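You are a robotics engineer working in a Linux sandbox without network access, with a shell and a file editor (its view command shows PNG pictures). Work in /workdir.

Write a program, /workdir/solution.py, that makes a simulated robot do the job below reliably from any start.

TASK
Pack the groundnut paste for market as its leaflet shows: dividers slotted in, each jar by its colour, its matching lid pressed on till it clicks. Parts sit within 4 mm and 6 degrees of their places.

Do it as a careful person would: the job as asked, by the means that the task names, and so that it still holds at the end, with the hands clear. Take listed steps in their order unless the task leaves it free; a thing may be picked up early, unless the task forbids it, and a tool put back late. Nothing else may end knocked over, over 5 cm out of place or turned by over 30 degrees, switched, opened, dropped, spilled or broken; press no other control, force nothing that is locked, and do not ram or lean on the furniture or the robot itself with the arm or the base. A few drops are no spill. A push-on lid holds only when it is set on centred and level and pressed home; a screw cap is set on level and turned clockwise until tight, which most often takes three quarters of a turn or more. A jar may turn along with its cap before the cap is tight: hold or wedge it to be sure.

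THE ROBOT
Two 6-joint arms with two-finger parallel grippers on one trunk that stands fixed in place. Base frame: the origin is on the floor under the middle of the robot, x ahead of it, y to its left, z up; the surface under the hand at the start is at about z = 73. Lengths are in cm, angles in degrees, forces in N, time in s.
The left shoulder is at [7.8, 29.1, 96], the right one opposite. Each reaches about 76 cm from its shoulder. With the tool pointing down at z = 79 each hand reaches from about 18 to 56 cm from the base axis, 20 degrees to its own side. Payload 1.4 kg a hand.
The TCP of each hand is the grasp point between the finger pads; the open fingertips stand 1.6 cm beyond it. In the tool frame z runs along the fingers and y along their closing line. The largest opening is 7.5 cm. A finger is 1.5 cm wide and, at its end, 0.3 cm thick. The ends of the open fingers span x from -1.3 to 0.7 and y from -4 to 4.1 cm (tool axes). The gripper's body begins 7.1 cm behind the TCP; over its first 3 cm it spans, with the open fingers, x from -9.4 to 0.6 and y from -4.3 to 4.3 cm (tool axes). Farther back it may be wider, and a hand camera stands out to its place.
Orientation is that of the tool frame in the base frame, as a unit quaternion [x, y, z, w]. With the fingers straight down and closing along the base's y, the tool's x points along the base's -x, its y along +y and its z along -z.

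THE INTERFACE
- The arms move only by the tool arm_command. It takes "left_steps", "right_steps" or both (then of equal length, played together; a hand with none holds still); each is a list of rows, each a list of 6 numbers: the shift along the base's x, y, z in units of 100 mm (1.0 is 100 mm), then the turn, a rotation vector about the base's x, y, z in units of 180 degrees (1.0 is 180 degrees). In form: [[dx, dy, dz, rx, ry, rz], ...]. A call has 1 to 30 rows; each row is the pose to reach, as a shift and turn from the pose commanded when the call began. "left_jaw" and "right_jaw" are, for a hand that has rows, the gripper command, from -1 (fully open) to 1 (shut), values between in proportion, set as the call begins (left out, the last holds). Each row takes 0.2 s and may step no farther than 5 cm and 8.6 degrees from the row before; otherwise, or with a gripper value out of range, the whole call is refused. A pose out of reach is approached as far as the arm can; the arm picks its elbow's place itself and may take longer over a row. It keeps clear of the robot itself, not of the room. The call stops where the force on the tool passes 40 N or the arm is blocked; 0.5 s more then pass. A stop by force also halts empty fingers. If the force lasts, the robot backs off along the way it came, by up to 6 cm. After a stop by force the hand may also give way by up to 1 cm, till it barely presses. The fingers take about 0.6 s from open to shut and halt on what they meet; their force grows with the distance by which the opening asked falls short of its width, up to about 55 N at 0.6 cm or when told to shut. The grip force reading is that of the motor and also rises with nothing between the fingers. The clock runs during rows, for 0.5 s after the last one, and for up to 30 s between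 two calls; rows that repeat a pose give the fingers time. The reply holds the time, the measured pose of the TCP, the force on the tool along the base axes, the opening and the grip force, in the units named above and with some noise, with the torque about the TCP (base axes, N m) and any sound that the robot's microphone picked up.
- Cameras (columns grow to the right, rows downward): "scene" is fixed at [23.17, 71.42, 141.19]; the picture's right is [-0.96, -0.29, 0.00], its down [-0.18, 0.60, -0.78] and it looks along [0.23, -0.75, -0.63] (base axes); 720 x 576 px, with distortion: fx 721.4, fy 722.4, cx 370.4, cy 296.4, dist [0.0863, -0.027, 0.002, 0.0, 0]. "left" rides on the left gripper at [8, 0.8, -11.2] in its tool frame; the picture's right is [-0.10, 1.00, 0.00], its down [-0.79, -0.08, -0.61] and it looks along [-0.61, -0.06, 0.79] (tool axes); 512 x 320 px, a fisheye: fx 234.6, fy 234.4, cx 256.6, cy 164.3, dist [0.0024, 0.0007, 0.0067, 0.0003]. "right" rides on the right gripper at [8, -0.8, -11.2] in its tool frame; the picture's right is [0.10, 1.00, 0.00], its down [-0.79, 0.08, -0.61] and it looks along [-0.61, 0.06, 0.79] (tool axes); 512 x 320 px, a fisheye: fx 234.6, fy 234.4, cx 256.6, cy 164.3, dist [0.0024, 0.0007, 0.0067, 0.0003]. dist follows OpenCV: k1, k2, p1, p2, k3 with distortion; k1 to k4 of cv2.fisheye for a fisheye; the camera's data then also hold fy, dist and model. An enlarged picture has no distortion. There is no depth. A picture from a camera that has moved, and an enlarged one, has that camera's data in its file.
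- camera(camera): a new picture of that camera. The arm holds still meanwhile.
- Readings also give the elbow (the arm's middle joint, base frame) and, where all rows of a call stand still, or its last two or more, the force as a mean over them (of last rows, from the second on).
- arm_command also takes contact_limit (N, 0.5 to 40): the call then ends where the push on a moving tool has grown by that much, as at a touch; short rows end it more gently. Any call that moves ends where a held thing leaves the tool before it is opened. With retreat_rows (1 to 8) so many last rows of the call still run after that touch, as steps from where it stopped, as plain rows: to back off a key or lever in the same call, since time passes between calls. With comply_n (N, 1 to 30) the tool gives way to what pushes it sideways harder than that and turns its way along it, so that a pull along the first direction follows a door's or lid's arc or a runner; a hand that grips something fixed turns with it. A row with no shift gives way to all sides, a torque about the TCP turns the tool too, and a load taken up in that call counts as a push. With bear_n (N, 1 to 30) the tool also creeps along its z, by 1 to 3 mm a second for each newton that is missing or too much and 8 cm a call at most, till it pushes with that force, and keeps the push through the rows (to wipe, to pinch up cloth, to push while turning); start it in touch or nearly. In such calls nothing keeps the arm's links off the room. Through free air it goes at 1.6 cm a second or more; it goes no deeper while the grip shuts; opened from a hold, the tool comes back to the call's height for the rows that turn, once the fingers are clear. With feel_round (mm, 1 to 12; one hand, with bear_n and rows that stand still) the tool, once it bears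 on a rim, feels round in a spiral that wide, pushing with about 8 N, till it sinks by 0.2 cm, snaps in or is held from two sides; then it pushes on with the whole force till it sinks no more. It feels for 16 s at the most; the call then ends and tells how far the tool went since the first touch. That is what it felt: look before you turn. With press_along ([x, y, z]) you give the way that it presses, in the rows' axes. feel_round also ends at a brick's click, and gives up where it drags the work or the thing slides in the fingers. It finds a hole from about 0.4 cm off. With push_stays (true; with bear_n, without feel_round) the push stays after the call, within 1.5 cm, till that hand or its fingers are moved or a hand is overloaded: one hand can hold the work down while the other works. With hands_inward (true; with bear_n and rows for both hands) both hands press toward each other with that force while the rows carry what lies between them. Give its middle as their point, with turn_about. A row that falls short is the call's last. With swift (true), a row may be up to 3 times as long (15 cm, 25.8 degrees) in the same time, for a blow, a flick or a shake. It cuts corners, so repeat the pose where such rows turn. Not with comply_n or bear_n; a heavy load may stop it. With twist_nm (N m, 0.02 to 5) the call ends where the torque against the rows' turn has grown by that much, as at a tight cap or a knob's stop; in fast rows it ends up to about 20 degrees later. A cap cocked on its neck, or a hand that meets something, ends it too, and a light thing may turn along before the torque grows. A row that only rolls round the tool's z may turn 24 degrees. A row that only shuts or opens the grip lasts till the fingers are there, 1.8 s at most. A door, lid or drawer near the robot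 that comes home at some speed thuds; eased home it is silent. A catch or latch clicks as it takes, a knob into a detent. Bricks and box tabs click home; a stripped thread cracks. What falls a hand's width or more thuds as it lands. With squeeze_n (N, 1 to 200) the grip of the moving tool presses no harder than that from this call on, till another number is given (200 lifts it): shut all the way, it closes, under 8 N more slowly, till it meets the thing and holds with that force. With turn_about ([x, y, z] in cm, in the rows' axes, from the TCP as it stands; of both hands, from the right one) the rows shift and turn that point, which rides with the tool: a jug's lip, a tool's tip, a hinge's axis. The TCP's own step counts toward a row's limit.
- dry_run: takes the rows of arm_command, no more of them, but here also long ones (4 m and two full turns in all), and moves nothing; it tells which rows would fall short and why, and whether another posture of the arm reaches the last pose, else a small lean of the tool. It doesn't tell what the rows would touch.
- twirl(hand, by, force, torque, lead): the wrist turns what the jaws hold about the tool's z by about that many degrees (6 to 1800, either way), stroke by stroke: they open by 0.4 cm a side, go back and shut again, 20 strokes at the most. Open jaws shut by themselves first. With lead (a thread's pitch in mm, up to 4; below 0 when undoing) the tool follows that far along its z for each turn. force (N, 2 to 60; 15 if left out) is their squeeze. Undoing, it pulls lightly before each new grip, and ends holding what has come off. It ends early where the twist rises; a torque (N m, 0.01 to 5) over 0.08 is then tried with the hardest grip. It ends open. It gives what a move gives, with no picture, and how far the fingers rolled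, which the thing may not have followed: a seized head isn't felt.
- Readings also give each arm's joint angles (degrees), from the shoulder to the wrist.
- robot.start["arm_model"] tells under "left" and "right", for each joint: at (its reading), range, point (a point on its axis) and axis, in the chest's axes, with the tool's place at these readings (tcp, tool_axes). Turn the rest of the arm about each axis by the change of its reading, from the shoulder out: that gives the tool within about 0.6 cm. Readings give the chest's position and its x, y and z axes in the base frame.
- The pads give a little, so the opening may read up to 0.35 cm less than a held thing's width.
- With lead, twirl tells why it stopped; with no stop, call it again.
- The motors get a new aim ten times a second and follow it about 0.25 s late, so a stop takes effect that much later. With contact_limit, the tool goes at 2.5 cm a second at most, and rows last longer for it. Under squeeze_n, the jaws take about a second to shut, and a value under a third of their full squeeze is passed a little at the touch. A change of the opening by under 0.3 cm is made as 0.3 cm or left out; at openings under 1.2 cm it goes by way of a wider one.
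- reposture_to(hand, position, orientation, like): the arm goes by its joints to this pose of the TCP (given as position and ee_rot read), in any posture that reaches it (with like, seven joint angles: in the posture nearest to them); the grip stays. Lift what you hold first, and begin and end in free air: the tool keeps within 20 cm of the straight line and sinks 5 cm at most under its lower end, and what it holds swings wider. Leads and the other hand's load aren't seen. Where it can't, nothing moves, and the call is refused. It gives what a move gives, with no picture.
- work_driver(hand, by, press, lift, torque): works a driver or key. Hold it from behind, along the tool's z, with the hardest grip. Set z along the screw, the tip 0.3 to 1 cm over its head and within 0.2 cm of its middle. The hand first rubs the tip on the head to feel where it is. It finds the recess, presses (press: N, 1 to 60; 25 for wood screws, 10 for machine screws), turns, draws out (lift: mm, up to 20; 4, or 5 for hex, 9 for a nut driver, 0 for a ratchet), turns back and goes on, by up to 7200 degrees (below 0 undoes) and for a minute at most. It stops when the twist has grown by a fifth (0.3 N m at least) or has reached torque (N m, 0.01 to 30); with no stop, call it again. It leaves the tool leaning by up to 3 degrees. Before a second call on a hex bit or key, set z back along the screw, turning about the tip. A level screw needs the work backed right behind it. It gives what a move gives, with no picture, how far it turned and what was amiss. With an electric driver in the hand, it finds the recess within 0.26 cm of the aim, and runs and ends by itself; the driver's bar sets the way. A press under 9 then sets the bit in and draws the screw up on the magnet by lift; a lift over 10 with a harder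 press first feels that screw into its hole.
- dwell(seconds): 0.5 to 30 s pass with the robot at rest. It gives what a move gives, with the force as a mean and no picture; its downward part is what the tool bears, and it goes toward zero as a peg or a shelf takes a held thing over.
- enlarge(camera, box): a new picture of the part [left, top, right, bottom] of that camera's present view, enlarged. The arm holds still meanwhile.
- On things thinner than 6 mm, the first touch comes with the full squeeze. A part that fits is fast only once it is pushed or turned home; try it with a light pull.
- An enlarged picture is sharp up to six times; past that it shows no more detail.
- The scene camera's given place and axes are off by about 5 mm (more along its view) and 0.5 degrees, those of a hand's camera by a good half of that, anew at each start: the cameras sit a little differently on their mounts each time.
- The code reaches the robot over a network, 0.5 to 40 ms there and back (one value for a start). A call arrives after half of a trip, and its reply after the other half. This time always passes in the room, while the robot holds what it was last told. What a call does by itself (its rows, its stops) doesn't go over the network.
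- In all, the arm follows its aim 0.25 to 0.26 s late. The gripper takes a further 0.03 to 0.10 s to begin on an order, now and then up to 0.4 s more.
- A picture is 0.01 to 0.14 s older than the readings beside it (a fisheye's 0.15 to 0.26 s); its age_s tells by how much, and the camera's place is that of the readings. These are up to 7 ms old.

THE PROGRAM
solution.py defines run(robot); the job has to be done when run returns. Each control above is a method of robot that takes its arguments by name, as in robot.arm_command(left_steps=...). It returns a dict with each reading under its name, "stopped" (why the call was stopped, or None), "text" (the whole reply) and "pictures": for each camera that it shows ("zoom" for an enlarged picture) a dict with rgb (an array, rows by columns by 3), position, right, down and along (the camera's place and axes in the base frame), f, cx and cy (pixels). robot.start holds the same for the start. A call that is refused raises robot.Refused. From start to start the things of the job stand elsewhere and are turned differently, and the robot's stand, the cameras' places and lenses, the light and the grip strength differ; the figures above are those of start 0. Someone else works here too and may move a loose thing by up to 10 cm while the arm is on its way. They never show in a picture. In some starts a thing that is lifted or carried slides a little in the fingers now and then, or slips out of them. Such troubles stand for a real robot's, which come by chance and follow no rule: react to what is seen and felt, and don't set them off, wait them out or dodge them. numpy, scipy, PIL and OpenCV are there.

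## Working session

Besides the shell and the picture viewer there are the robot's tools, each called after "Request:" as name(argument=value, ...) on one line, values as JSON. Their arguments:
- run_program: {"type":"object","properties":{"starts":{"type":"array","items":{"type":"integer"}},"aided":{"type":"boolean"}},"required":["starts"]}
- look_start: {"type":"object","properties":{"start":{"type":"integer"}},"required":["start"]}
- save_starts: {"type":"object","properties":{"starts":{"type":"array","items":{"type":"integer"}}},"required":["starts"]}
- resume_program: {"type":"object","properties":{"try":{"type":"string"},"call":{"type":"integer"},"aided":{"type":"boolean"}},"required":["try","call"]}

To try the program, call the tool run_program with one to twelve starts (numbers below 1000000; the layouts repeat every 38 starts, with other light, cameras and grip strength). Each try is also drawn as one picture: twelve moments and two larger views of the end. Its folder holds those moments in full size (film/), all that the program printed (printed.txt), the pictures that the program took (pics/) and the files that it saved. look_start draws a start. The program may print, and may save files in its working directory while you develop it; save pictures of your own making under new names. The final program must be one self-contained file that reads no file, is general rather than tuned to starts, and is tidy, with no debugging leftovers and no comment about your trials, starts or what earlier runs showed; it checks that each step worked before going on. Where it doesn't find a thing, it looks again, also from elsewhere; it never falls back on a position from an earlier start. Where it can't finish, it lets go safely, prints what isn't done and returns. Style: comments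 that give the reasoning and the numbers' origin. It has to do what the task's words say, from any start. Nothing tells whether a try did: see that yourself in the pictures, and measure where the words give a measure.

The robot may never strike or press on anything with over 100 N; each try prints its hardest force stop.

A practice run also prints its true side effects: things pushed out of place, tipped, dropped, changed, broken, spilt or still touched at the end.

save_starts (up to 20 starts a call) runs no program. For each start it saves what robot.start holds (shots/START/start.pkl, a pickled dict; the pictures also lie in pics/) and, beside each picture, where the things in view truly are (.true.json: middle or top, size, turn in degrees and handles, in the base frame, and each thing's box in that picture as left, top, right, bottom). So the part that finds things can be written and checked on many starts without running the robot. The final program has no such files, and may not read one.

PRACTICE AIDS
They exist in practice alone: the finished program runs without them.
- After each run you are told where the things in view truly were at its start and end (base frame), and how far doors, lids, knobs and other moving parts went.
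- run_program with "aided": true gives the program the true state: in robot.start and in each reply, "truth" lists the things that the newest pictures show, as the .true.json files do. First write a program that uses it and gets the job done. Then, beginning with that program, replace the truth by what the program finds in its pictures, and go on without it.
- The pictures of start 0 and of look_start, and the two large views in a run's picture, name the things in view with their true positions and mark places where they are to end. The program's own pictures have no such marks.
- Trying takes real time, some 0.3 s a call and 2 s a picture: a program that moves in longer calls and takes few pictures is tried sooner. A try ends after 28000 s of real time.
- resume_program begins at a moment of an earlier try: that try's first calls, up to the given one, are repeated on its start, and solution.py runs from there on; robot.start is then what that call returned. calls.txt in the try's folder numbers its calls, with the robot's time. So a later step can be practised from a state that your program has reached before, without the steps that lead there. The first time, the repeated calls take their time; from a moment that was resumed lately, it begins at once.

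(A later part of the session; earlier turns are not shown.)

```bash
cd /workdir/dev && cat src/80_skills.py; cat dbg.py
```

```text
# ---------------------------------------------------------------------------
# Taking and setting down
# ---------------------------------------------------------------------------

# Boards get the full squeeze in any case; 35 N holds a jar and does not dent a lid.
SQUEEZE = {"long": 200, "short": 200, "jar": 35, "lid": 35, "capped": 35}
TOP = RIM - FLOOR       # the crate's rim over its floor
NOTCH = 1.6             # a short divider whose notch misses the long one's stands this high
NECK = JAR_H - LID_SEAT  # a lid that misses the jar's neck lies this high


class Jammed(Trouble):
    """The held thing must not be lifted, as the crate would come along."""


def holds(arm, kind):
    """Whether the fingers are shut on such a thing; the pads give by up to 0.35 cm."""
    return abs(arm.opening - WIDTH[kind] + 0.1) < 0.35


def grip(bench, thing, hold):
    """Brings the fingers round a standing thing, looking again at each stage, and shuts them."""
    arm, over = hold.arm, thing.height - TIP[thing.kind]

    def look(target, shift):
        view = arm.look()
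        # What stands in the crate has been measured from above, which a flat view could only spoil.
        if thing.carrier is bench.crate:
            bench.sight_crate(view, arm)
        else:
            bench.sight([view], target, shift)
        return view

    call_up(bench, arm)
    travel(arm, raised(hold.tool(thing.T), over + 4), opening=TAKE[thing.kind])
    view = look(thing.carrier or thing, 1.0)
    # The map is a centimetre or two off, too much to thread the fingers between things.
    for other in bench.things:
        if other is not thing and other.kind in ROUND and not other.carrier and gap(other.T, thing.T)[0] < 14:
            with contextlib.suppress(Lost):
                bench.sight([view], other, 0.8)
    hold = best_holds(bench, thing, thing.T, TAKE[thing.kind], [hold.key]).get(hold.key)
    if not hold:
        raise Trouble(f"the {thing} needs another hold")
    if gap(arm.aim, raised(hold.tool(thing.T), over + 4))[1] > 15:
        travel(arm, raised(hold.tool(thing.T), over + 4))
    arm.ease(raised(hold.tool(thing.T), over + 0.9), pace=0.8, fade=12)
    look(thing, 0.3)
    for _ in range(3):
        arm.ease(hold.tool(thing.T), free=False)
        look(thing, 0.2)
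        miss = hold.tool(thing.T)[:3, 3] - arm.tool[:3, 3]
        note("take miss", miss)
        if norm(miss[:2]) < 0.35 and abs(miss[2]) < 0.35:
            break
        arm.unsure += 0.5
        arm.ease(raised(hold.tool(thing.T), 1.2), fade=12)
    else:
        arm.ease(hold.tool(thing.T), free=False)
    arm.jaws(0, rows=7, squeeze_n=SQUEEZE[thing.kind])
    note("grip", arm.opening)
    if not holds(arm, thing.kind):
        raise Trouble(f"the fingers closed to {arm.opening} cm on the {thing}")
    # The pads centre the thing between them and set it square to themselves.
    found = inv(arm.tool) @ thing.T
    up = unit(found[:3, 2] * [1, 0, 1])
    across = np.array([0.0, 1.0 if found[1, 1] > 0 else -1.0, 0.0])
    arm.held, arm.grip, arm.hold = thing, pose(found[:3, 3] * [1, 0, 1], np.c_[np.cross(across, up), across, up]), hold
    thing.carrier, arm.views = None, []
    arm.unsure += 1


def take(bench, thing, hold):
    arm, slotted = hold.arm, thing.carrier is bench.crate and thing.kind not in ROUND
    grip(bench, thing, hold)
    if slotted:
        draw_out(Setting(bench, arm.hold, inv(bench.crate.T) @ raised(upright(thing.T), FLOOR)))
    else:
        arm.ease(raised(arm.tool, 2.2), fade=8)
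    bench.sight_held(arm.look(), arm)


def let_go(arm, opening):
    """Opens the fingers and draws them up clear of the thing."""
    thing = arm.held
    arm.jaws(opening)
    arm.held = None
    arm.ease(raised(arm.tool, thing.height - TIP[thing.kind] + 1.2), pace=0.6, fade=4, free=False)


def tool_for(hold, T):
    """The tool's pose that puts the held thing at T, however it has come to sit in the fingers."""
    held = hold.arm.grip
    turned = T[:3, :3].T @ hold.tool(T)[:3, :3] @ held[:3, :3]
    if hold.kind in ROUND:
        return T @ pose(R=righting(turned[:, 2]) @ turned) @ inv(held)
    return T @ flat(0, 0, 0, 0 if turned[0, 0] > 0 else 180) @ inv(held)


def misfit(thing, T):
    """Where the two ends of a thing's foot lie from their places, in the frame of its place T."""
    ends = np.outer([-0.5, 0.5], [LENGTH.get(thing.kind, 0), 0, 0])
    found = apply(inv(T) @ thing.T, ends)
    return found[np.argsort(found[:, 0])] - ends


def set_down(bench, hold, spot):
    """Stands the held thing on the table."""
    arm, thing = hold.arm, hold.arm.held
    travel(arm, tool_for(hold, raised(spot, 2.5)))
    bench.sight_held(arm.look(), arm)
    arm.ease(tool_for(hold, raised(spot, 1.0)), fade=12)
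    # The table's height is known to about 4 mm, and the soft arm only leans on it.
    arm.ease(tool_for(hold, raised(spot, -0.5)), pace=0.15, fade=6, free=False)
    thing.T = upright(arm.tool @ arm.grip)
    let_go(arm, TAKE[thing.kind])


class Setting:
    """Steers the held thing to its seat in the crate, or onto the jar under that seat."""

    def __init__(self, bench, hold, seat, jar=None):
        self.bench, self.hold, self.seat, self.jar = bench, hold, seat, jar
        self.arm, self.thing = hold.arm, hold.arm.held

    @property
    def place(self):
        if self.jar:
            return pose(apply(self.jar.T, LID_SEAT * UP), self.bench.crate.T[:3, :3])
        return self.bench.crate.T @ self.seat

    @property
    def misfit(self):
        return misfit(self.thing, self.place)

    @property
    def height(self):
        return self.misfit[:, 2].mean()

    def depths(self):
        """Aims for one try after another; the camera judges least well along its line of sight."""
        ahead = toward(self.hold.heading - yaw_of(self.place))[:2]
        return [depth * ahead for depth in (0, -0.2, 0.2, 0, -0.35, 0.35)]

    def tool(self, height, aside=(0, 0)):
        return tool_for(self.hold, self.place @ pose((*aside, height)))

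    def look(self, pushed=False):
        arm = self.arm
        if pushed:
            self.bench.loosen_crate(0.15, 0.5)
        view = arm.look()
        if not holds(arm, self.thing.kind):
            raise Lost(self.thing)
        self.bench.sight_crate(view, arm)
        # In the crate, other edges pass for the held thing's; only a lid stays in plain sight.
        if pushed and self.thing.kind != "lid":
            arm.views = []
        else:
            self.bench.sight_held(view, arm)
        # From lower down the lid hides the jar's mouth.
        if self.jar and self.height > NECK + 2:
            with contextlib.suppress(Lost):
                self.bench.sight([view], self.jar, 0.08, lean=0, lift=0)
        note("   misfit", self.misfit.ravel(), round(tilt_of(inv(self.place) @ self.thing.T), 1))

    def arrive(self, height):
        """The first careful move shows how the arm sags here, so it must end 2 cm clear of everything."""
        travel(self.arm, self.tool(max(height + 1.5, CRUISE - self.place[2, 3])))
        self.look()
        self.arm.unsure += 1
        self.lower(height, pace=0.8, fade=14)

    def hover(self, height, aside=(0, 0), within=0.3):
        for _ in range(4):
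            self.lower(height, aside, fade=14)
            if abs(self.misfit[:, :2] - aside).max() < within:
                return

    def lower(self, height, aside=(0, 0), free=True, **options):
        self.arm.ease(self.tool(height, aside), free=free, **options)
        self.look(pushed=not free)

    def bear(self, steps, swing=1.0):
        """Rows through (height, sideways shift, downward force)."""
        self.arm.bear([(self.tool(height, aside), force) for height, aside, force in steps], self.arm.grip[:3, 3], swing)

    def enter(self, mouth, aside):
        """Comes down on an opening at this height; aiming 1 cm too low makes a push of about 2.5 N."""
        self.hover(mouth + 0.9, aside)
        self.bear([(height, aside, 0) for height in np.r_[np.linspace(mouth + 0.7, mouth - 1, 20), [mouth - 1] * 4]])
        self.look(pushed=True)
        return self.height < mouth - 0.5

    def stir(self, mouth, radius):
        """Feels round for an opening that has been missed."""
        heights = np.linspace(max(self.height, mouth), mouth - 1.2, 8).tolist() + [mouth - 1.2] * 20
        self.bear([(height, radius * sin(180 * i / 27) * toward(40 * i)[:2], 0) for i, height in enumerate(heights)])
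        self.look(pushed=True)
        return self.height < mouth - 0.5

    def finish(self):
        """Lets go, and looks whether the thing has stayed in its seat."""
        thing, crate = self.thing, self.bench.crate
        thing.carrier, thing.seat = crate, self.seat
        let_go(self.arm, LEAVE[thing.kind])
        view = self.arm.look()
        self.bench.sight_crate(view, self.arm)
        with contextlib.suppress(Lost):
            self.bench.sight([view], thing, 0.2, lean=0.5)
        ends = misfit(thing, crate.T @ self.seat)
        note("DONE", thing, ends.ravel(), self.arm.reply["clock"])
        if thing.kind not in ROUND:
            if ends[:, 2].max() > 0.35:
                thing.seat = None
                raise Trouble(f"the {thing} stands {ends[:, 2].max():.1f} cm too high")
            thing.T = crate.T @ self.seat


def draw_out(setting):
    """Lifts a divider off or out of its slots. A jammed one would lift the crate, so it has to follow freely."""
    for height in np.arange(setting.height, TOP + 0.3, 1.2) + 1.2:
        setting.arm.ease(setting.tool(height), pace=0.2, fade=4, free=False)
        if setting.arm.aim[2, 3] - setting.arm.tool[2, 3] > 0.9:
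            setting.arm.ease(setting.tool(height - 2), pace=0.2, fade=4, free=False)
            raise Jammed(f"the {setting.thing} is jammed")


def slot_in(setting):
    """A divider has 1 mm of play, about as much as the arm's scatter, so it may take some tries.

    Sliding it about on the rim would only drag the light crate along: after a miss it is
    lifted, and aimed a little away from where it landed and from the end that stood higher.
    Halfway down, a short one's notch has to meet the long one's.
    """
    setting.arrive(TOP + 2.5)
    aside = np.zeros(2)
    for attempt in range(20):
        if not setting.enter(TOP, aside):
            ends = setting.misfit
            aside = 0.6 * aside - 0.25 * ends[:, :2].mean(0) + (np.clip(0.25 * (ends[0, 2] - ends[1, 2]), -0.07, 0.07), 0)
        elif setting.thing.kind == "long" or any(setting.stir(NOTCH, radius) for radius in (0, 0.3, 0.5)):
            break
        draw_out(setting)
        # After some misses it is looked at afresh, in case it has slid in the fingers.
        if attempt % 4 == 3:
            setting.arrive(TOP + 2.5)
    else:
        raise Trouble(f"the {setting.thing} does not enter its slots")
    for force in (0.5, 4.0):
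        heights = np.r_[np.linspace(setting.height, -0.1, 12), [-0.1] * 6]
        setting.bear([(height, (0, 0), push) for height, push in zip(heights, np.linspace(0, force, 18))])
        setting.look(pushed=True)
        if setting.height < 0.35:
            break
    setting.bear([(0, (0, 0), push) for push in np.linspace(force, 0.3, 4)])
    setting.finish()


def stand_in(setting):
    """A jar has 3 mm of play each way in its cell."""
    setting.arrive(7.0)
    if not any(setting.enter(TOP, aside) for aside in setting.depths()):
        raise Trouble(f"the {setting.thing} does not enter its cell")
    # Where it has got in, it is free to go on straight down.
    aside = np.clip(setting.misfit[0, :2] / 2, -0.15, 0.15)
    for force in (0, 2):
        setting.bear([(height, aside, force) for height in np.r_[np.linspace(setting.height, -0.3, 20), [-0.3] * 4]])
        setting.look(pushed=True)
        if setting.height < 0.35:
            break
    if setting.height > 0.8:
        raise Trouble(f"the {setting.thing} sticks {setting.height:.1f} cm over its place")
    setting.finish()


def centre(setting):
    """Lifts the held jar a little and stands it down again, until it stands in the middle of its cell."""
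    aside = np.zeros(2)
    setting.look(pushed=True)
    for attempt in range(4):
        if norm(setting.misfit[0, :2]) < 0.15:
            break
        if attempt:
            aside = np.clip(aside - 0.5 * setting.misfit[0, :2], -0.25, 0.25)
        setting.arm.ease(setting.tool(0.9, aside), fade=8, free=False)
        setting.lower(-0.2, aside, fade=12, free=False)
    setting.finish()


def press_home(setting):
    """Presses ever harder until the lid snaps. Each press rises and falls within one call, or it would count as blocked."""
    arm, snaps = setting.arm, setting.arm.snaps
    for force in (20, 27, 33, 39):
        setting.bear([(0.1, (0, 0), force * share) for share in np.interp(range(28), (0, 11, 16, 26), (0, 1, 1, 0))], swing=0.6)
        note("press", force, arm.reply[arm.name + "_wrist_force"])
        if arm.snaps > snaps:
            return
    raise Trouble(f"the {setting.thing} does not snap under {force} N")


def cap(setting):
    """Sets the lid on and presses it home; from then on jar and lid are one thing."""
    bench, arm, jar, snaps = setting.bench, setting.arm, setting.jar, setting.arm.snaps
    for aside in setting.depths():
        setting.arrive(NECK + 3.0)
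        if setting.enter(NECK, aside) or setting.stir(NECK, 0.6):
            break
        arm.ease(setting.tool(NECK + 1.5), fade=4, free=False)
    else:
        raise Trouble(f"the {setting.thing} does not go on its jar")
    try:
        if arm.snaps == snaps:
            press_home(setting)
    finally:
        if arm.snaps > snaps:
            capped = Thing("capped", jar.T, jar.colour)
            capped.seat = jar.seat
            bench.things = [thing for thing in bench.things if thing not in (jar, arm.held)] + [capped]
            arm.held, arm.grip = capped, arm.grip @ pose(-LID_SEAT * UP)
            arm.hold = Hold("capped", setting.hold.key, setting.hold.heading)
    centre(Setting(bench, arm.hold, jar.seat))

# ---- development only
np.set_printoptions(precision=2,suppress=True,linewidth=200)
import pickle,sys,time,traceback,re
_N=[0];_LOG=[];_B=[];_OUT=open('log.txt','w');_T0=time.time()
def _overlay(view,bodies,others):
    im=np.clip(view.rgb[:,:,::-1],0,255).astype('uint8').copy()
    o=Outline(view,bodies,others)
    if len(o.points):
        px,n,l,_=o.linearise(np.eye(4),np.zeros(3))
        for p,nn,ll,c in zip(px,n,l,o.coloured):
            t=np.array([-nn[1],nn[0]])*min(ll*.15,2)
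            cv2.line(im,tuple(((p-t)*16).astype(int)),tuple(((p+t)*16).astype(int)),(0,255,0) if c else (255,255,0),1,16,4)
    return im
def log(*a): print(*a,file=_OUT,flush=True)
_print=print
def print(*a,**k):
    _print(*a,**k)
    if 'file' not in k: _print('PRINT',*a,file=_OUT,flush=True)
def note(*a):
    if len(a)>1 and isinstance(a[1],Fit):
        f=a[1]
        if a[0].startswith('find'): return
        _N[0]+=1
        log(f'    [{_N[0]}] {a[0]} score {f.score:.2f} n {f.count} z {norm(f.z):.1f}',f.spread@f.z)
        im=_overlay(f.views[-1],[(f.motion@T,s) for T,s in f.bodies],f.others)
        cv2.putText(im,f'{_N[0]} {a[0]} {f.score:.2f}',(3,14),0,.5,(0,255,0),1)
        cv2.imwrite(f'f{_N[0]:04d}.jpg',im,[1,80])
    elif a[0]=='calibrated': log('calibrated',a[1].name,a[1].offsets,a[2].state[12:],'mount',(inv(a[1].given_mount)@a[1].mount)[:3,3])
    elif a[0]=='map':
        log('map',' '.join(f'{t}({t.T[0,3]:.0f},{t.T[1,3]:.0f})' for t in a[1].things));snap(a[1])
    elif a[0]=='inspect':
        b=a[1];L=_truth();C=[flat(*t['centre'][:2],t['foot_top_z'][0],t['yaw']) for t in L if 'crate' in t['name']];o=''
        for t in b.packed():
            if t.kind in ROUND:
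                o+=f" {t.kind[0]}{(misfit(t,b.crate.T@t.seat)[0]*10).round().astype(int)}"
                if C: o+=str(min((apply(inv(C[0]@t.seat),q['centre'])[:2]*10 for q in L if 'paste jar' in q['name']),key=norm).round().astype(int))
        log('INSPECT',re.sub(r'\[ ','[',re.sub(' +',' ',o)))
    elif a[0]=='places': _B[1:]=[a]
    elif a[0]=='trouble':
        tb=traceback.extract_tb(a[1].__traceback__);log('TROUBLE',a[1],[(x.name,x.lineno) for x in tb][-4:],'call',_B[0].robot.n)
    elif a[0]=='   misfit': log(' ',*a,_true_misfit(sys._getframe(1).f_locals['self']),_B[0].robot.n)
    elif a[0]=='PLAN': log(*a,'call',_B[0].robot.n);snap(_B[0])
    else: log(' ',*a)
_locate=locate
def locate(*a):
    try: return _locate(*a)
    finally: log('  places',_B[-1][1],' '.join(f'{w:.1f}x{n}({p[0]:.0f},{p[1]:.0f})' for w,n,p in _B[-1][2][:5]))
_play=Arm.play
def _p(self,path,opening=None,**o):
    try:_play(self,path,opening,**o)
    finally:
        r=self.reply;t=r['text']
        _LOG.append((self.side,self.rest.copy(),self.joints.copy(),r[self.name+'_wrist_force'],r[self.name+'_ft_torque'],r['clock'],len(path),bool(self.held)))
        snd=[l for l in t.split('\n') if 'heard' in l.lower()]
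        if snd or r['stopped']: log('  SOUND/STOP',snd,r['stopped'],r['clock'],'call',self.robot.n)
Arm.play=_p
class Proxy:
    def __init__(s,r): s.r=r;s.n=0;s.start=r.start;s.Refused=r.Refused;s.truth=None
    def __getattr__(s,k):
        f=getattr(s.r,k)
        def g(**a):
            s.n+=1;r=f(**a);s.truth=r.get('truth') or s.truth;return r
        return g
_init=Bench.__init__
def _i(self,robot): _init(self,robot);_B[:1]=[self]
Bench.__init__=_i
def snap(b,prefix='s',**extra):
    T=b.things;ix=lambda t:None if t is None else T.index(t)
    seats=[s for st in STEPS for s in st[2]]
    d=dict(n=b.robot.n,state=b.state,cov=b.cov,zone=b.zone,things=[(t.kind,t.T,t.colour,ix(t.carrier),next((i for i,s in enumerate(seats) if s is t.seat),None)) for t in T],
      arms=[(a.rest,a.unsure,a.mount,a.given_mount,ix(a.held),a.grip,a.hold and (a.hold.kind,a.hold.tilt,a.hold.along,a.hold.heading)) for a in b.arms])
    pickle.dump(dict(d,**extra),open(f'{prefix}{b.robot.n}.pkl','wb'))
def unsnap(robot,path):
    d=pickle.load(open(path,'rb'));st=robot.start;seats=[s for x in STEPS for s in x[2]]
    pic=dict(position=(0,0,0),right=(1,0,0),down=(0,1,0),along=(0,0,1),f=1,cx=0,cy=0,rgb=np.zeros((4,4,3)))
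    robot.start=dict(st,pictures=dict(left=pic,right=pic));b=Bench(robot);b.state[:]=d['state'];b.cov=d['cov'];b.zone=d['zone'];robot.n=d['n']
    b.things=[Thing(k,T,c) for k,T,c,_,_ in d['things']];b.crate=b.all('crate')[0]
    for t,(_,_,_,c,s) in zip(b.things,d['things']): t.carrier=None if c is None else b.things[c];t.seat=None if s is None else seats[s]
    for a,(a.rest,a.unsure,a.mount,a.given_mount,h,a.grip,ho) in zip(b.arms,d['arms']):
        a.held=None if h is None else b.things[h];a.hold=ho and Hold(ho[0],(a,ho[1],ho[2]),ho[3])
    return b
def _truth():
    L=_B[0].robot.truth
    return (L['things'] if isinstance(L,dict) else L) or []
_look=Arm.look
def _l(self,wide=False):
    v=_look(self,wide);b=_B[0]
    if len(b.things)>10 and not wide:
        f=sys._getframe(1);snap(b,'L',arm=self.name,joints=v.joints,opening=self.opening,truth=_truth(),who=(f.f_code.co_name,f.f_back.f_code.co_name,f.f_back.f_back.f_code.co_name),pushed=f.f_locals.get('pushed'),N=_N[0])
    return v
Arm.look=_l
def _true_misfit(s):
    L=_truth();k=s.thing.kind
    C=[flat(*t['centre'][:2],t['foot_top_z'][0],t['yaw']) for t in L if 'crate' in t['name']]
    def near(kind,p): return min((t for t in L if kind in t['name'] and 'rack' not in t['name']),key=lambda t:norm(t['centre']-p),default=None)
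    h=(3.1 if k=='capped' else s.thing.height/2);t=near('jar' if k=='capped' else k,apply(s.thing.T,h*UP))
    if not C or not t: return ''
    P=C[0]@s.seat
    if s.jar: P[:3,3]=near('jar',apply(s.jar.T,3.1*UP))['centre']+UP*(LID_SEAT-3.1)
    return f"TRUE {apply(inv(P),t['centre'])-h*UP} tilt {t['tilt']} dz {np.diff(t['foot_top_z'])[0]-2*h:.1f} EST {apply(inv(s.place)@s.thing.T,h*UP)-h*UP}"
def judge(robot):
    if not robot.truth: return
    b=_B[0];a=b.arms[1]
    try: list(lookouts(b,[a],[(10,0,0)]))
    except Exception as e: log('judge',e)
    L=robot.truth;L=L['things'] if isinstance(L,dict) else L
    C=[flat(*t['centre'][:2],TABLE,t['yaw']) for t in L if 'crate' in t['name']]
    if not C: return log('JUDGE no crate')
    o='';n=0
    for t in L:
        k=[k for k in('long','short','lid','jar') if k in t['name']]
        if not k or 'rack' in t['name']: continue
        k=k[0];p=apply(inv(C[0]),t['centre'])-UP*{'jar':JAR_H,'lid':LID_H}.get(k,BOARD_H)/2
        e=min((p-s[:3,3] for st in STEPS if st[0]==k for s in st[2]),key=norm)
        if norm(e)<3: n+=1;o+=f' {k[0]}{norm(e[:2])*10:.0f}/{e[2]*10:.0f}'+('!' if norm(e)>.37 else '')
    log('JUDGE',n,o);park(a)
def guarded(f):
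    def run(robot):
        robot=Proxy(robot)
        try: f(robot)
        except Exception as e:
            tb=traceback.extract_tb(e.__traceback__);print('FAILED',repr(e),[(x.name,x.lineno) for x in tb][-5:])
        judge(robot)
        pickle.dump(_LOG,open('log.pkl','wb'));log('END calls',robot.n,'clock',_LOG[-1][5] if _LOG else 0,'real',round(time.time()-_T0),'cpu',round(time.process_time()))
    return run
run=guarded(run)
```

```bash
cd /workdir/dev && cat e25.py; cat reach.py; cat reach.out; cat sm.py lg.py res.sh mk.sh; cat top2.py
```

```text
from off import *
import multiprocessing as mp
def one(fs):
    V=[];S=[]
    for f in fs:
        b,a,v,d=load(f)
        if V: b.crate.T@=np.eye(4)
        b.sight_crate(v,a);V.append(v);S.append(b.crate.T)
    V=[v.carried(T@inv(b.crate.T),[]) for v,T in zip(V,S)];C=true_crate(d);out=[]
    if C is None: return []
    for t in b.packed():
        if t.kind!='capped': continue
        tr=min((apply(inv(C@t.seat),q['centre'])[:2] for q in d['truth'] if 'paste jar' in q['name']),key=norm)
        P=b.crate.T@t.seat;row=[]
        x=unit((P[:3,3]-np.mean([v.T[:3,3] for v in V],0))*[1,1,0]);M=np.array([x,np.cross(UP,x)])@b.crate.T[:3,:2]
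        for vs,sol,sp,P0 in ((V,t.solids,spread([.3,.3,0],[.2,.2,.09]),t.T),(V,t.solids,spread(0,[.25,.25,.02]),P),(V,t.solids[-1:],spread(0,[.25,.25,.02]),P),(V,t.solids[-1:],spread(0,[.25,.25,.2]),P),(V[:1],t.solids[-1:],spread(0,[.25,.25,.02]),P),(V[1:],t.solids[-1:],spread(0,[.25,.25,.02]),P)):
            ft=Fit(vs,[(P0,sol)],b.bodies(t)+([(P0,t.solids[:-1])] if len(sol)==1 else []),P[:3,3]+UP,sp)
            e=apply(inv(P)@ft.motion@P0,UP*3.1);row.append([*(M@(e[:2]-tr)),e[2]-3.1,ft.score,ft.count])
        out.append((fs[0].split('/')[-2][-1],row))
    return out
if __name__=='__main__':
    F=list(looks('029_*',lambda d:d['who'][:2]==('over_crate','inspect') and any(t[0]=='capped' for t in d['things'])))
    with mp.Pool(2) as p: R=[x for r in p.map(one,list(zip(F[::2],F[1::2]))) for x in r]
    E=np.array([r[1] for r in R]);print(E.shape)
    for i in range(E.shape[1]): print(i,'mean',E[:,i].mean(0),'sd',E[:,i,:3].std(0),'rms %.3f'%np.sqrt((E[:,i,:2]**2).sum(1).mean()),'max %.2f'%norm(E[:,i,:2],axis=1).max())
    for s in sorted({r[0] for r in R}): print(s,[np.mean([r[1][i][:3] for r in R if r[0]==s],0) for i in(0,2,3)])
from lib import *
class FB:
    pass
class FR:
    def __init__(s,st): s.start=st
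def bench_of(s):
    b=Bench(FR(start(s)))
    for t in truth(s):
        T=true_pose(t);n=t['name']
        if 'crate' in n: b.crate=Thing('crate',T);b.things.append(b.crate)
        elif 'divider' in n: b.things.append(Thing(n.split()[0],T))
        elif 'paste jar' in n: b.things.append(Thing('jar',T,'red' if 'crunchy' in n else 'yellow'))
        elif 'lid' in n: b.things.append(Thing('lid',T,'red'))
    d=[t for t in b.things if t.kind in('long','short')];m=np.mean([t.T[:3,3] for t in d],0)
    b.things.append(Thing('rack',flat(m[0],m[1],TABLE,yaw_of(d[0].T))))
    return b
def sig(h):
    out=''
    for n in ('left','right'):
        t=[k[1] for k in h if k[0].name==n]
        out+=f'{n[0].upper()}{min(t)}' if t else ''
    return out or '--'
if __name__=='__main__':
  for s in range(38):
    b=bench_of(s);C=b.crate.T
    o=f'{s:2d} ({C[0,3]:.0f},{C[1,3]:.0f},{yaw_of(C):.0f}) n{len(b.things)} '
    for k in ('long','short','jar','lid'):
        o+=k[0]+':'+','.join(sig(best_holds(b,t,t.T,TAKE[k])) for t in b.things if t.kind==k)+' '
    o+='| '
    t=Thing('long',C);o+=sig(best_holds(b,t,C@flat(0,0,FLOOR),1.8))+' '
    t=Thing('short',C);o+=','.join(sig(best_holds(b,t,C@flat(x,0,FLOOR,90),1.8)) for x in(-3.3,3.3))+' '
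    t=Thing('lid',C,'red');o+=','.join(sig(best_holds(b,t,C@flat(x,y,FLOOR+5),6.2)) for y in (3.3,-3.3) for x in(-6.6,0,6.6))
    print(o)
 0 (51,2,-89) n17 l:L5R5 s:L5R5,L5R5 j:L26,L5,L5R26,L26,L5R45,L5R45 l:R19,L45R5,L49R5,R26,L53R5,L19R5 | L5R12 L5R26,L19R12 L19R37,L26R32,L32R26,L5R26,L12R19,L19R5
 1 (52,-8,-90) n17 l:L5R5 s:L5R5,L5R5 j:L19R37,L5R37,L5R5,L32,L5R26,L5R26 l:R37,R5,L53R5,R19,R5,L32R5 | L26R5 L26R5,L37R5 L32R26,L37R19,L49R12,L19R12,L26R5,L37R5
 2 (56,-10,-89) n17 l:L5R5 s:L5R5,L5R5 j:L45R61,L5R53,L5R12,L41,L26R41,L5R37 l:R37,R5,R5,R37,R12,L37R5 | R12 L37R12,R12 L37R32,L49R26,L57R26,L26R19,L37R12,L45R5
 3 (49,2,-93) n17 l:L5R5 s:L5R5,L5R5 j:L26,L5R53,L5R26,L5,L5R41,L5R45 l:R5,L26R5,L37R5,L45R5,L53R5,L12R5 | L5R5 L5R19,L12R5 L12R32,L19R26,L26R19,L5R26,L5R12,L19R5
 4 (46,12,-90) n17 l:L5R5 s:L5R5,L5R5 j:L19,L5,L5R45,L5,L5,L5R37 l:R32,L32R5,L5R5,L32R37,L19R5,L5R5 | L5R19 L5R37,L5R19 L5R45,L5R32,L12R26,L5R37,L5R26,L5R12
 5 (52,12,-90) n17 l:L5R5 s:L5R5,L5R12 j:L32,L5,L5R45,L19,L5,L5 l:R26,L32R5,L19R5,L49R32,L41R5,L5R5 | L5R32 L5,L5R32 L12R53,L19R41,L26R32,L5R41,L5R32,L5R26
 6 (40,12,-87) n17 l:L5R5 s:L5R5,L5R5 j:L12R45,L5,L5R32,L5,L5R49,L5R49 l:L41R5,L5R5,L5R5,L32R19,L19R5,L5R5 | L5R5 L5R26,L5R5 L5R37,L5R26,L5R19,L5R26,L5R19,L5R5
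 7 (56,-10,-90) n17 l:L5R5 s:L5R5,L5R5 j:L37R53,L26R65,L5R19,L45,L19R32,L5R19 l:R26,R5,R5,R41,R5,L45R5 | L49R19 L37R19,R12 L37R32,L49R26,L57R26,L26R19,L37R12,L45R5
 8 (45,12,-89) n17 l:L5R5 s:L5R5,L5R5 j:L19,L5,L5R37,L19,L5R61,L5R57 l:R19,L19R5,L12R5,L45R26,L32R5,L5R5 | L5R19 L5R37,L5R19 L5R41,L5R32,L5R26,L5R32,L5R26,L5R12
 9 (56,2,-90) n17 l:L5R5 s:L5R5,L5R5 j:L37,L5,L5R32,L53,L5R41,L5R45 l:R49,L49R5,L37R5,R32,R26,L12R5 | L32R37 L19R32,L26R26 L32R45,L37R37,L41R32,L19R37,L26R26,L32R19
10 (50,5,-92) n17 l:L5R5 s:L5R5,L5R5 j:L26,L5,L5R37,L26,L5R61,L5R32 l:R41,L32R5,L19R5,L45R19,L49R5,L5R5 | L5R12 L5R26,L5R12 L12R37,L19R32,L26R19,L5R32,L5R19,L12R5
11 (50,2,1) n17 l:L5R5 s:L5R5,L5R5 j:L26R61,L5,L5R32,L26,L5,L5R45 l:R19,L5R5,L5R5,L41R5,L32R5,L5R5 | L5R5 L5R12,L26R32 L5R19,L12R26,L26R37,L5R5,L19R19,L32R32
12 (52,11,-89) n17 l:L5R5 s:L5R5,L5R5 j:L19,L5,L5R45,L26,L5R61,L5 l:R32,L19R5,L26R5,R37,L37R5,L5R5 | L5R32 L5,L5R32 L5R53,L19R41,L26R32,L5R41,L5R32,L5R19
13 (56,7,-87) n17 l:L5R5 s:L5R5,L5R5 j:L49,L37,L5R32,L37,L5,L5 l:R45,L45R5,L37R5,R49,R19,L26R5 | L12R45 L12R41,L19R26 L26R53,L26R41,L37R37,L5R41,L19R32,L26R26
14 (49,12,-89) n17 l:L5R5 s:L5R5,L5R5 j:L5,L5,L5R45,L5,L5R57,L5 l:R19,L26R5,L5R5,L41R26,L19R5,L5R5 | L5R26 L5,L5R26 L5R49,L5R37,L19R32,L5R41,L5R32,L5R19
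15 (61,-1,174) n17 l:L5R5 s:L5R5,L5R5 j:L32,L5,L5R32,L32,L5R45,L5R45 l:R41,R5,L41R5,R26,R5,L26R5 | L26R26 --,R41 L57R45,L41R32,L32R26,L49R57,L37R41,L26R32
16 (48,-9,-97) n17 l:L5R5 s:L5R5,L5R5 j:L19R41,L5R32,L5R5,L5,L5R26,L5R12 l:R19,R5,L49R5,R5,R5,L32R5 | L19R5 L19R5,L32R5 L26R19,L32R5,L41R5,L12R5,L26R5,L32R5
17 (46,-8,-90) n17 l:L5R5 s:L5R5,L5R5 j:L37R37,L5R49,L5R5,L26R45,L5R26,L5R5 l:R5,R5,R5,R5,R5,L26R5 | L12R5 L12R5,L26R5 L19R19,L32R5,L41R5,L5R5,L19R5,L32R5
18 (55,6,-90) n17 l:L5R5 s:L5R5,L5R5 j:L45,L5,L5R32,L26,L5R53,L5R53 l:R53,R49,L37R5,R26,R19,L26R5 | L12R37 L12R41,L19R26 L19R49,L26R41,L32R32,L5R37,L12R32,L19R19
19 (46,-8,-90) n17 l:L5R5 s:L5R5,L5R5 j:L45R32,L5R49,L5R5,L26R45,L5R26,L5R26 l:R19,R5,L41R5,R5,R5,L12R5 | L12R5 L12R5,L26R5 L19R19,L32R5,L41R5,L5R5,L19R5,L32R5
20 (46,6,-90) n17 l:L5R5 s:L5R5,L5R5 j:L19,L5R65,L5R37,L5,L5R41,L5R57 l:R19,L26R5,L5R5,L32R41,L32R5,L5R5 | L5R5 L5R26,L5R12 L5R37,L5R26,L19R19,L5R26,L5R19,L5R5
21 (45,6,-95) n17 l:L5R5 s:L5R5,L5R5 j:L5R57,L5,L5R37,L26,L5R41,L5R57 l:R19,L19R5,L32R5,L32R5,L45R5,L5R5 | L5R5 L5R19,L5R5 L5R32,L5R26,L19R12,L5R26,L5R12,L5R5
22 (42,-4,-90) n17 l:L5R5 s:L5R5,L5R5 j:L5R37,L5R37,L5R5,L5,L5R26,L5R5 l:R5,L37R5,L32R5,L32R19,L45R5,L12R5 | L5R5 L5R5,L5R5 L5R12,L12R5,L26R5,L5R5,L5R5,L12R5
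23 (52,2,-90) n17 l:L5R5 s:L5R5,L5R5 j:L26R61,L5,L5R26,L19,L5R41,L5R37 l:R19,L45R5,L37R5,R32,R5,L19R5 | L5R12 L5R26,L19R12 L19R37,L26R32,L32R26,L5R26,L12R19,L26R5
24 (60,4,161) n17 l:L5R5 s:L5R5,L5R5 j:L32,L5,L5R41,L32,L5R53,L5R65 l:--,L37R5,L45R5,R32,R19,L19R5 | L12R57 R49,R32 L45R45,L32R37,L19R26,L45R57,L32R45,L19R37
25 (59,-5,-171) n17 l:L5R5 s:L5R5,L5R5 j:L49,L19,L5R19,L41,L5R26,L19R49 l:R26,R5,R5,R32,R5,L32R5 | L32R12 --,L37R45 L57R41,L45R26,L37R12,L45R45,L37R32,L26R19
26 (62,6,-90) n17 l:L5R12 s:L5R5,L5R12 j:--,L5,L5R41,L41,L19,L5R61 l:R41,R32,L45R5,--,R5,L32R5 | -- L26,L32R41 L37,L41R53,L45R45,L26R49,L26R41,L32R32
27 (50,2,0) n17 l:L5R5 s:L5R5,L5R5 j:L19R53,L5,L5R26,L19,L5R32,L5R32 l:R5,L26R5,L32R5,R19,L41R5,L12R5 | L5R5 L5R12,L19R32 L5R19,L12R26,L26R37,L5R5,L19R19,L32R32
28 (47,1,-93) n17 l:L5R5 s:L5R5,L5R5 j:L5R49,L5,L5R19,L12,L5R32,L5R37 l:R37,L32R5,L41R5,L45R5,R5,L19R5 | L5R5 L5R12,L5R5 L5R32,L19R19,L26R5,L5R19,L5R5,L12R5
29 (46,-3,-89) n17 l:L5R5 s:L5R5,L5R5 j:L5R37,L5R41,L5R5,L5R65,L5R19,L5R26 l:R12,L45R5,L53R5,R12,R5,L26R5 | L5R5 L5R5,L19R5 L12R19,L26R12,L32R5,L5R5,L5R5,L19R5
30 (57,11,-84) n17 l:L5R12 s:L5R5,L5R5 j:L26,L5,L5R57,L37,L5,L5 l:R45,L37R26,L5R5,R45,L37R5,L5R5 | L12 L12,L19R37 L19R61,L26R53,L32R45,L5R49,L12R37,L19R32
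31 (56,6,-90) n17 l:L5R5 s:L5R5,L5R5 j:L37,L5,L5R41,L19,L5R61,L5R49 l:R41,L49R5,L32R5,--,R19,L5R5 | L26R45 L12,L19R32 L26R53,L32R45,L37R37,L5R41,L19R32,L26R26
32 (46,-10,-88) n17 l:L5R5 s:L5R5,L5R5 j:L32R41,L5R32,L5R5,L5,L5R26,L5R5 l:R5,R5,R5,R19,R5,L37R5 | L12R5 L19R5,L32R5 L19R12,L32R5,L41R5,L5R5,L19R5,L32R5
33 (60,6,-85) n17 l:L5R5 s:L5R5,L5R5 j:L37,L5,L5R37,L26,L5,L5R49 l:--,L37R5,L19R5,R41,R5,L26R5 | L41 L26,L32R37 L32R61,L37R53,L45R45,L19R45,L26R37,L32R32
34 (45,2,-89) n17 l:L5R5 s:L5R5,L5R5 j:L19R53,L5R49,L5R12,L5,L5R32,L5R37 l:R5,L45R5,L37R5,L32R32,L41R5,L19R5 | L5R5 L5R5,L5R5 L5R26,L12R19,L26R5,L5R19,L5R5,L5R5
35 (52,6,-90) n17 l:L5R5 s:L5R5,L5R5 j:L26,L5,L5R26,L32,L5R49,L5R49 l:R5,L37R5,L26R5,L49R37,L45R5,L19R5 | L5R26 L5R32,L12R19 L19R45,L19R37,L26R26,L5R32,L5R26,L19R19
36 (56,-5,-89) n17 l:L5R5 s:L5R5,L5R5 j:L49,L5,L5R32,L41,L26R49,L5R45 l:R45,R5,R5,R37,R5,L19R5 | L37R26 L26R19,L41R12 L32R37,L41R32,L49R26,L19R26,L32R19,L37R12
37 (48,6,-86) n17 l:L5R5 s:L5R5,L5R5 j:L5,L5R65,L5R32,L37,L5R45,L5R53 l:R5,L26R5,L5R5,L41R5,L26R5,L5R5 | L5R12 L5R26,L5R12 L5R37,L12R32,L26R19,L5R26,L5R19,L5R5
import sys,glob,re
# compact summary of a batch
for d in sorted(glob.glob(f'/workdir/runs/{sys.argv[1]}_*'),key=lambda d:int(d.split('start')[1])):
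    L=open(d+'/log.txt').read().split('\n');o=[];n=0;F=''
    for l in L:
        if l.startswith('PLAN'):
            m=re.match(r'PLAN (.*?) \[.*\] \[.*\] (\w+) (\d+)',l);o.append(' '+''.join(w[0] for w in m[1].split())+':'+m[2][0].upper()+m[3]);n=0;F=''
        elif 'misfit' in l: n+=1
        elif l.startswith('  press'): F=l.split()[1]
        elif 'DONE' in l: o.append(f'/{n}'+(f'F{F}' if F else ''))
        elif 'RELAY' in l: o.append('>relay')
        elif l.startswith(('TROUBLE','JUDGE','END')+(('INSPECT',) if len(sys.argv)>2 else ())) or 'Not fin' in l or 'FAILED' in l or ('STOP' in l and 'snap' not in l): o.append('\n    '+re.sub(r'; the comm.*one','',re.sub(r"[\[\]()',]",'',l.strip()) if 'INSP' not in l else l)[:170]+'\n   ')
    print(d.split('/')[-1],re.sub(r'\n\s*\n','\n',''.join(o)).rstrip())
import sys,glob,re
# lg.py run_start from to : compact log between PLAN indices
d=sorted(glob.glob(f'/workdir/runs/{sys.argv[1]}'))[-1];L=open(d+'/log.txt').read().split('\n')
P=[i for i,l in enumerate(L) if l.startswith('PLAN')]+[len(L)]
a=int(sys.argv[2]);b=int(sys.argv[3]) if len(sys.argv)>3 else a;lim=int(sys.argv[4]) if len(sys.argv)>4 else 40
o=[];cur=''
def num(s): return ' '.join(f'{float(x):.2g}' if abs(float(x))<1 else f'{float(x):.1f}' for x in s.split()).replace('0.','.').replace('-0 ','0 ')
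for l in L[P[a]:P[min(b+1,len(P)-1)]]:
    m=re.match(r'\s+\[(\d+)\] (.*) score (\S+) n (\d+) z (\S+) \[(.*)\]',l)
    if m:
        v=[float(x) for x in m[6].split()];big=max(map(abs,v[:3]))>.8 or max(map(abs,v[3:]))>.3
        cur+=f"[{m[1]}]{''.join(w[0] for w in m[2].split())}{m[2][-1] if m[2][-1].isdigit() else ''} {m[3][1:]}/{m[4]}"+(f"({num(m[6])})" if big else '')+' '
    elif l.startswith('PRINT T'): pass
    else:
        o.append(cur+re.sub(r'\[([-\d. ]+)\]',lambda m:'['+num(m[1])+']',l.strip()).replace('misfit ','')[:170]);cur=''
print('\n'.join(o[:lim]))
#!/bin/bash
# res.sh run_start call [nsteps]: build a solution that resumes from a snapshot
cat > /workdir/dev/x_res.py <<F
def _r(robot):
    b=unsnap(robot,'/workdir/runs/$1/s$2.pkl')
    for l in [t for t in b.all('lid') if t.seat is not None]:
        j=min(b.all('jar'),key=lambda j:gap(j.seat,l.seat)[0]);c=Thing('capped',j.T,j.colour,b.crate);c.seat=j.seat
        b.things=[t for t in b.things if t not in(l,j)]+[c]
    for t in b.packed():
        if t.kind not in ROUND: t.T=b.crate.T@t.seat
    try:
        for st in [st for st in STEPS if open_seats(b,st[0],st[2]) and b.loose(st[0],st[1])][:${3:-9}]: pack(b,*st)
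    except Trouble as t: print('Not finished',t)
    for a in b.arms: park(a)
run=guarded(_r)
F
/workdir/dev/mk.sh dbg.py x_res.py
#!/bin/bash
cd /workdir/dev; cat src/*.py "$@" > ../solution.py; python3 -m py_compile ../solution.py
from reach import *
ims=[]
for s in map(int,sys.argv[1:]):
    b=bench_of(s);im=np.full((400,520,3),255,np.uint8);f=lambda p:(int(260-p[1]*5.5),int(400-(p[0]-18)*5.5))
    for t in b.things:
        if t.kind in ROUND: cv2.circle(im,f(t.T[:2,3]),15,(0,0,200) if t.kind=='jar' else (200,100,0),1)
        else:
            for h in t.hull:
                P=apply(t.T,h.corners)[:,:2];cv2.polylines(im,[np.array([f(p) for p in P[ConvexHull(P).vertices]])],True,(0,0,0))
    for sd in(1,-1):
        for r in (55,65): cv2.circle(im,f(shoulder(sd)),int(r*5.5),(0,180,0))
    cv2.putText(im,str(s),(5,20),0,.7,(0,0,0),2);ims.append(im)
sheet(ims,3,'v/a.png')
```

```bash
cd /workdir/dev && python3 sm.py 029 i; cat off.py; cat lib.py
```

```text
029_start0  ld:L26/10 sd:L19/6 sd:L12/6 rj:L26/5 rj:L32/5 rj:L19/5
    INSPECT  j[-1 1 1][1 1] j[3 3 0][2 1] j[0 1 0][0 0]
    yj:L19/5 yj:L19/5 yj:L26/5
    INSPECT  j[-1 0 2][1 1] j[3 3 0][3 3] j[0 0 0][0 1] j[-2 -2 0][-2 -2] j[2 3 1][2 3] j[-1 -1 1][-1 -1]
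    rl:R19/5F20 rl:R32/7F20 rl:L19/5F20
    INSPECT  j[-2 -2 0][-2 -2] j[2 2 0][2 2] j[-1 -1 1][-1 -1] c[1 1 0][1 0] c[1 1 0][2 1] c[1 0 1][1 1]
    yl:R26/6F20 yl:R19/12F20 yl:R19/7F20
    INSPECT  c[1 0 0][1 0] c[-1 1 0][0 2] c[1 -1 0][1 1] c[1 -1 0][1 -1] c[1 1 1][1 1] c[-1 1 0][-1 1]
    JUDGE 15  l1/-0 s0/-0 s0/-0 j1/0 j1/0 j1/0 j2/0 j1/0 j1/0 l1/-0 l1/-0 l1/-0 l2/-0 l1/-0 l1/-0
    END calls 683 clock 1315.7 real 1415 cpu 152
029_start2  ld:R26/14 sd:R19/7 sd:R12/6 rj:R37/6 rj:L49>relay rj:R26
    TROUBLE the red jar is not where it was take 1465 grip 1438 look 1421 sight 1007 call 265
    rj:L12>relay rj:R26/5 rj:L26>relay rj:R26/5
    INSPECT  j[0 0 0][0 -1] j[1 -2 0][1 -3] j[-2 2 1][-3 1]
    yj:L26/5 yj:L45/5 yj:R19/5
    INSPECT  j[1 0 0][1 1] j[2 -2 0][2 -1] j[-2 2 1][-2 2] j[-2 0 1][-3 1] j[-3 0 0][-3 0] j[1 3 0][1 1]
    rl:R37/6F20 rl:R19/9F27 rl:R19/14F20
    INSPECT  j[-2 1 1][-3 0] j[-2 0 0][-3 0] j[1 3 0][1 1] c[-2 1 0][-2 2] c[-3 3 0][-2 3] c[1 0 0][1 -1]
    f:R19/2
    INSPECT  j[-2 1 1][-3 0] j[-3 0 0][-3 0] j[1 3 0][1 1] c[-2 1 0][-2 2] c[-1 0 0][-1 -1] c[1 0 0][1 -1]
    f:R26/3
    INSPECT  j[-2 1 0][-3 1] j[-3 0 0][-3 0] j[1 3 0][1 2] c[-1 -1 0][0 0] c[0 0 0][0 0] c[1 0 0][1 0]
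    yl:R37/15F20 yl:R12/7F20 yl:R12/7F20
    INSPECT  c[-1 2 0][-2 3] c[0 -1 0][0 0] c[1 0 0][1 0] c[-1 1 1][-3 1] c[0 0 0][-1 0] c[-1 2 0][-2 1]
    JUDGE 15  l1/-0 s2/-0 s1/-0 j2/0 j3/0 j1/0 j0/0 j1/0 j4/0! l3/-0 l1/-0 l2/-0 l4/-0! l1/-0 l0/-0
    END calls 936 clock 1849.2 real 1959 cpu 194
029_start4  ld:L12/6 sd:L12/6 sd:L12/6 rj:L19/5 rj:L12/5 rj:L12
    TROUBLE the red jar is not where it was take 1465 grip 1438 look 1421 sight 1007 call 249
    rj:L12
    TROUBLE the red jar is not where it was take 1465 grip 1441 look 1421 sight 1007 call 271
    rj:L12
    TROUBLE the red jar is not where it was take 1465 grip 1441 look 1421 sight 1007 call 292
    rj:L12
    TROUBLE the red jar is not where it was take 1465 grip 1441 look 1421 sight 1007 call 313
    rj:L12
    TROUBLE the red jar is not where it was take 1465 grip 1441 look 1421 sight 1007 call 334
    rj:L12
    TROUBLE the red jar is not where it was take 1465 grip 1441 look 1421 sight 1007 call 355
    PRINT Not finished: the step of the red jars.
    JUDGE 5  l1/-0 s1/-0 s1/-0 j4/0! j4/0!
    END calls 360 clock 663.0 real 688 cpu 95
029_start5  ld:L12/8 sd:L12/6 sd:L12/6 rj:L19/5 rj:L19/5 rj:L19/5
    INSPECT  j[-2 0 1][-1 0] j[-2 -1 0][-1 -1] j[-2 0 0][-1 -1]
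    yj:L19/5 yj:L19/5 yj:L26/5
    INSPECT  j[-2 0 2][-1 1] j[-1 -2 0][-2 -2] j[-1 -1 1][-2 -1] j[-2 -3 0][-3 -3] j[-1 1 1][-2 1] j[-1 -2 1][-2 -3]
    rl:R32/9F20 rl:R12>relay rl:L12/7F20 rl:L12/8F27
    INSPECT  j[-3 -2 1][-3 -3] j[-1 1 1][-2 1] j[-2 -1 1][-2 -3] c[0 1 0][0 0] c[0 0 0][0 -1] c[0 1 1][0 0]
    yl:R26/12F27 yl:L26/8F20 yl:L26/7F20
    INSPECT  c[-1 3 1][-1 4] c[1 1 1][1 2] c[1 0 1][0 0] c[-3 3 1][-3 3] c[1 0 1][0 1] c[0 -2 0][1 1]
    f:L12/2
    INSPECT  c[-1 2 1][-1 4] c[1 1 1][1 2] c[1 0 1][0 0] c[0 2 0][-1 2] c[0 0 1][-1 0] c[1 -2 1][1 1]
    JUDGE 15  l1/-0 s1/-0 s1/-0 j2/0 j2/0 j1/0 j0/0 j4/0! j2/0 l2/-0 l1/-0 l2/-0 l4/-0! l0/-0 l2/-0
    END calls 755 clock 1451.5 real 1658 cpu 177
029_start7  ld:R26/5 sd:R19/6 sd:R12/6 rj:R32/6 rj:L45>relay rj:R26/5 rj:R19/6
    INSPECT  j[0 2 0][0 2] j[-1 4 0][0 3] j[0 4 0][1 3]
    yj:L26/5 yj:R19/5 yj:L37/5
    INSPECT  j[1 1 0][1 3] j[-1 3 0][0 3] j[1 3 0][1 3] j[1 1 0][1 0] j[2 3 0][2 3] j[-3 -3 1][-3 -3]
    rl:R41
    TROUBLE the red lid needs another hold pack 1842 advance 1811 take 1465 grip 1434 call 431
    rl:R45>relay rl:R26/7F27 rl:R19/5F20 rl:R19/6F20
    INSPECT  j[1 2 0][1 1] j[2 2 0][3 1] j[-3 -2 1][-2 -2] c[0 1 0][0 1] c[-1 -1 0][-1 -2] c[0 1 0][0 2]
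    yl:R12/6F27 yl:R26/7F27 yl:R12/6F20
    INSPECT  c[0 1 -1][0 2] c[-2 3 0][-1 3] c[0 1 0][0 2] c[-2 0 0][-1 0] c[0 -1 0][1 -1] c[0 -1 1][1 -1]
    f:R19/2
    INSPECT  c[0 2 0][0 2] c[-1 1 0][0 1] c[1 1 0][1 1] c[-2 0 0][-1 0] c[0 -1 0][1 -1] c[0 0 1][1 -1]
    JUDGE 15  l0/-0 s1/-0 s1/-0 j1/0 j2/0 j1/0 j1/0 j2/0 j1/0 l2/-0 l1/-0 l1/-0 l1/-0 l2/-0 l1/-0
    END calls 738 clock 1427.3 real 1539 cpu 154
029_start9  ld:L32/10 sd:R26/6 sd:L19/6 rj:L32/6 rj:L53>relay rj:R32/5 rj:L26/5
    INSPECT  j[-1 4 1][0 4] j[2 3 1][3 3] j[-1 -3 1][1 -4]
    yj:L37/5 yj:L19/5 yj:L19/6
    INSPECT  j[0 4 0][1 3] j[3 2 1][3 3] j[-1 -3 1][1 -1] j[-3 -1 1][-2 -1] j[-2 0 1][-2 1] j[1 2 0][1 2]
    rl:R26/7F20 rl:R32/12F27 rl:L26/8F20
    INSPECT  j[-3 -1 1][-3 -1] j[-2 0 1][-3 0] j[1 3 0][0 2] c[0 0 -1][-1 0] c[-2 1 0][-2 0] c[0 1 0][-1 1]
    yl:R19/9F20 yl:R19/5F20 yl:R49>relay yl:L19/10F20
    INSPECT  c[3 3 0][3 3] c[-2 0 0][-1 0] c[-1 1 0][1 2] c[3 4 0][3 3] c[3 3 1][3 4] c[-1 1 0][-1 2]
    f:R32/5 f:R19/5 f:L19
    SOUND/STOP  stopped in row 8 left hand: the held thing left the tool 1722.3 call 889
    TROUBLE the left arm was stopped: stopped in row 8 left hand: the held thing left the tool centre 1676 ease 877 _p 1915 play 845 call 889
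    INSPECT  c[-1 3 0][0 1] c[-1 1 0][-2 0] c[0 1 0][0 2] c[3 1 0][3 0] c[0 1 0][-1 1]
    f:R19/1
    INSPECT  c[0 3 0][0 1] c[-1 1 0][-2 0] c[0 1 0][0 2] c[1 0 0][1 -1] c[-1 1 0][-1 1]
    f:R26/5
    INSPECT  c[2 -1 -1][1 -1] c[-1 1 -1][-2 0] c[0 2 0][0 1] c[1 0 1][1 -1] c[0 2 0][-1 1]
    JUDGE 15  l1/-0 s1/-0 s2/-0 j2/0 j4/0! j2/0 j2/0 j2/0 j1/0 l2/-0 l4/-0! l2/-0 l2/-0 l2/-0 l1/-0
    END calls 975 clock 1893.0 real 2004 cpu 193
from lib import *
import pickle,json
def note(*a):
    if len(a)>1 and isinstance(a[1],Fit): FITS.append(a)
import lib;lib.note=note;FITS=[]
SEATS=[s for x in STEPS for s in x[2]]
_P={}
def pic(run,at):
    if run not in _P: _P[run]=[(f,json.load(open(f))) for f in glob.glob(f'{run}/pics/*_zoom.json')]
    f,p=min(_P[run],key=lambda e:norm(e[1]['position']-at));return dict(p,rgb=cv2.imread(f[:-4]+'png')[:,:,::-1])
def load(path):
    d=pickle.load(open(path,'rb'));b=Bench.__new__(Bench);b.state=d['state'];b.cov=d['cov'];b.zone=d['zone'];b.arms=[]
    b.things=[Thing(k,T,c) for k,T,c,_,_ in d['things']];b.crate=b.all('crate')[0]
    for t,(_,_,_,c,s) in zip(b.things,d['things']): t.carrier=None if c is None else b.things[c];t.seat=None if s is None else SEATS[s]
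    for i,(name,x) in enumerate(zip(('left','right'),d['arms'])):
        a=Arm.__new__(Arm);a.name=name;a.side=1-2*i;a.offsets=b.state[6*i:6*i+6];(a.rest,a.unsure,a.mount,a.given_mount,h,a.grip,ho)=x
        a.joints=a.rest;a.opening=7.5;a.views=[];a.held=None if h is None else b.things[h];a.hold=ho and Hold(ho[0],(a,ho[1],ho[2]),ho[3]);b.arms.append(a)
    if 'arm' not in d: return b
    a=b.arms[d['arm']=='right'];a.joints=d['joints'];a.opening=d['opening']
    v=View(pic(os.path.dirname(path),(forward(a.side,a.joints)@a.given_mount)[:3,3]));v.joints=d['joints'];a.place(v)
    return b,a,v,d
def looks(pat,who=None):
    for f in sorted(glob.glob(f'/workdir/runs/{pat}/L*.pkl'),key=lambda f:(os.path.dirname(f),int(f.split('/L')[-1][:-4]))):
        d=pickle.load(open(f,'rb'))
        if who is None or who(d): yield f
def held_kind(d):
    h=d['arms'][d['arm']=='right'][4];return None if h is None else d['things'][h][0]
def true_of(d,kind,p):
    return min((t for t in d['truth'] if kind in t['name'] and 'rack' not in t['name']),key=lambda t:norm(t['centre']-p),default=None)
def true_crate(d):
    t=true_of(d,'crate',np.zeros(3));return t and flat(*t['centre'][:2],t['foot_top_z'][0],t['yaw'])
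import glob,os,sys
from util import *
for _f in sorted(glob.glob('/workdir/dev/src/*.py')): exec(compile(open(_f).read(),_f,'exec'),globals())
np.set_printoptions(precision=2,suppress=True,linewidth=170)
def overlay(view,bodies,others=(),k=1.0,im=None,col=None):
    if im is None:
        im=np.clip(view.rgb[:,:,::-1],0,255).astype('uint8').copy()
        if k!=1: im=cv2.resize(im,None,fx=k,fy=k,interpolation=cv2.INTER_CUBIC)
    o=Outline(view,bodies,others)
    if len(o.points):
        px,n,l,_=o.linearise(np.eye(4),np.zeros(3))
        for p,nn,ll,c in zip(px,n,l,o.coloured):
            t=np.array([-nn[1],nn[0]])*min(ll*.2,3);a=((p-t+.5)*k-.5)*16;b=((p+t+.5)*k-.5)*16
            cv2.line(im,tuple(a.astype(int)),tuple(b.astype(int)),col or((0,255,0) if c else (255,255,0)),1,16,4)
    return im
def tool_of(r,h): return pose(r[h+'_position'],Rotation.from_quat(r[h+'_ee_rot']).as_matrix())
def true_pose(t): return flat(t['centre'][0],t['centre'][1],t['foot_top_z'][0],t['yaw'])
```

```bash
cd /workdir/dev && python3 top2.py 15 25 26 24 33 31
```

```text
(no output)
```

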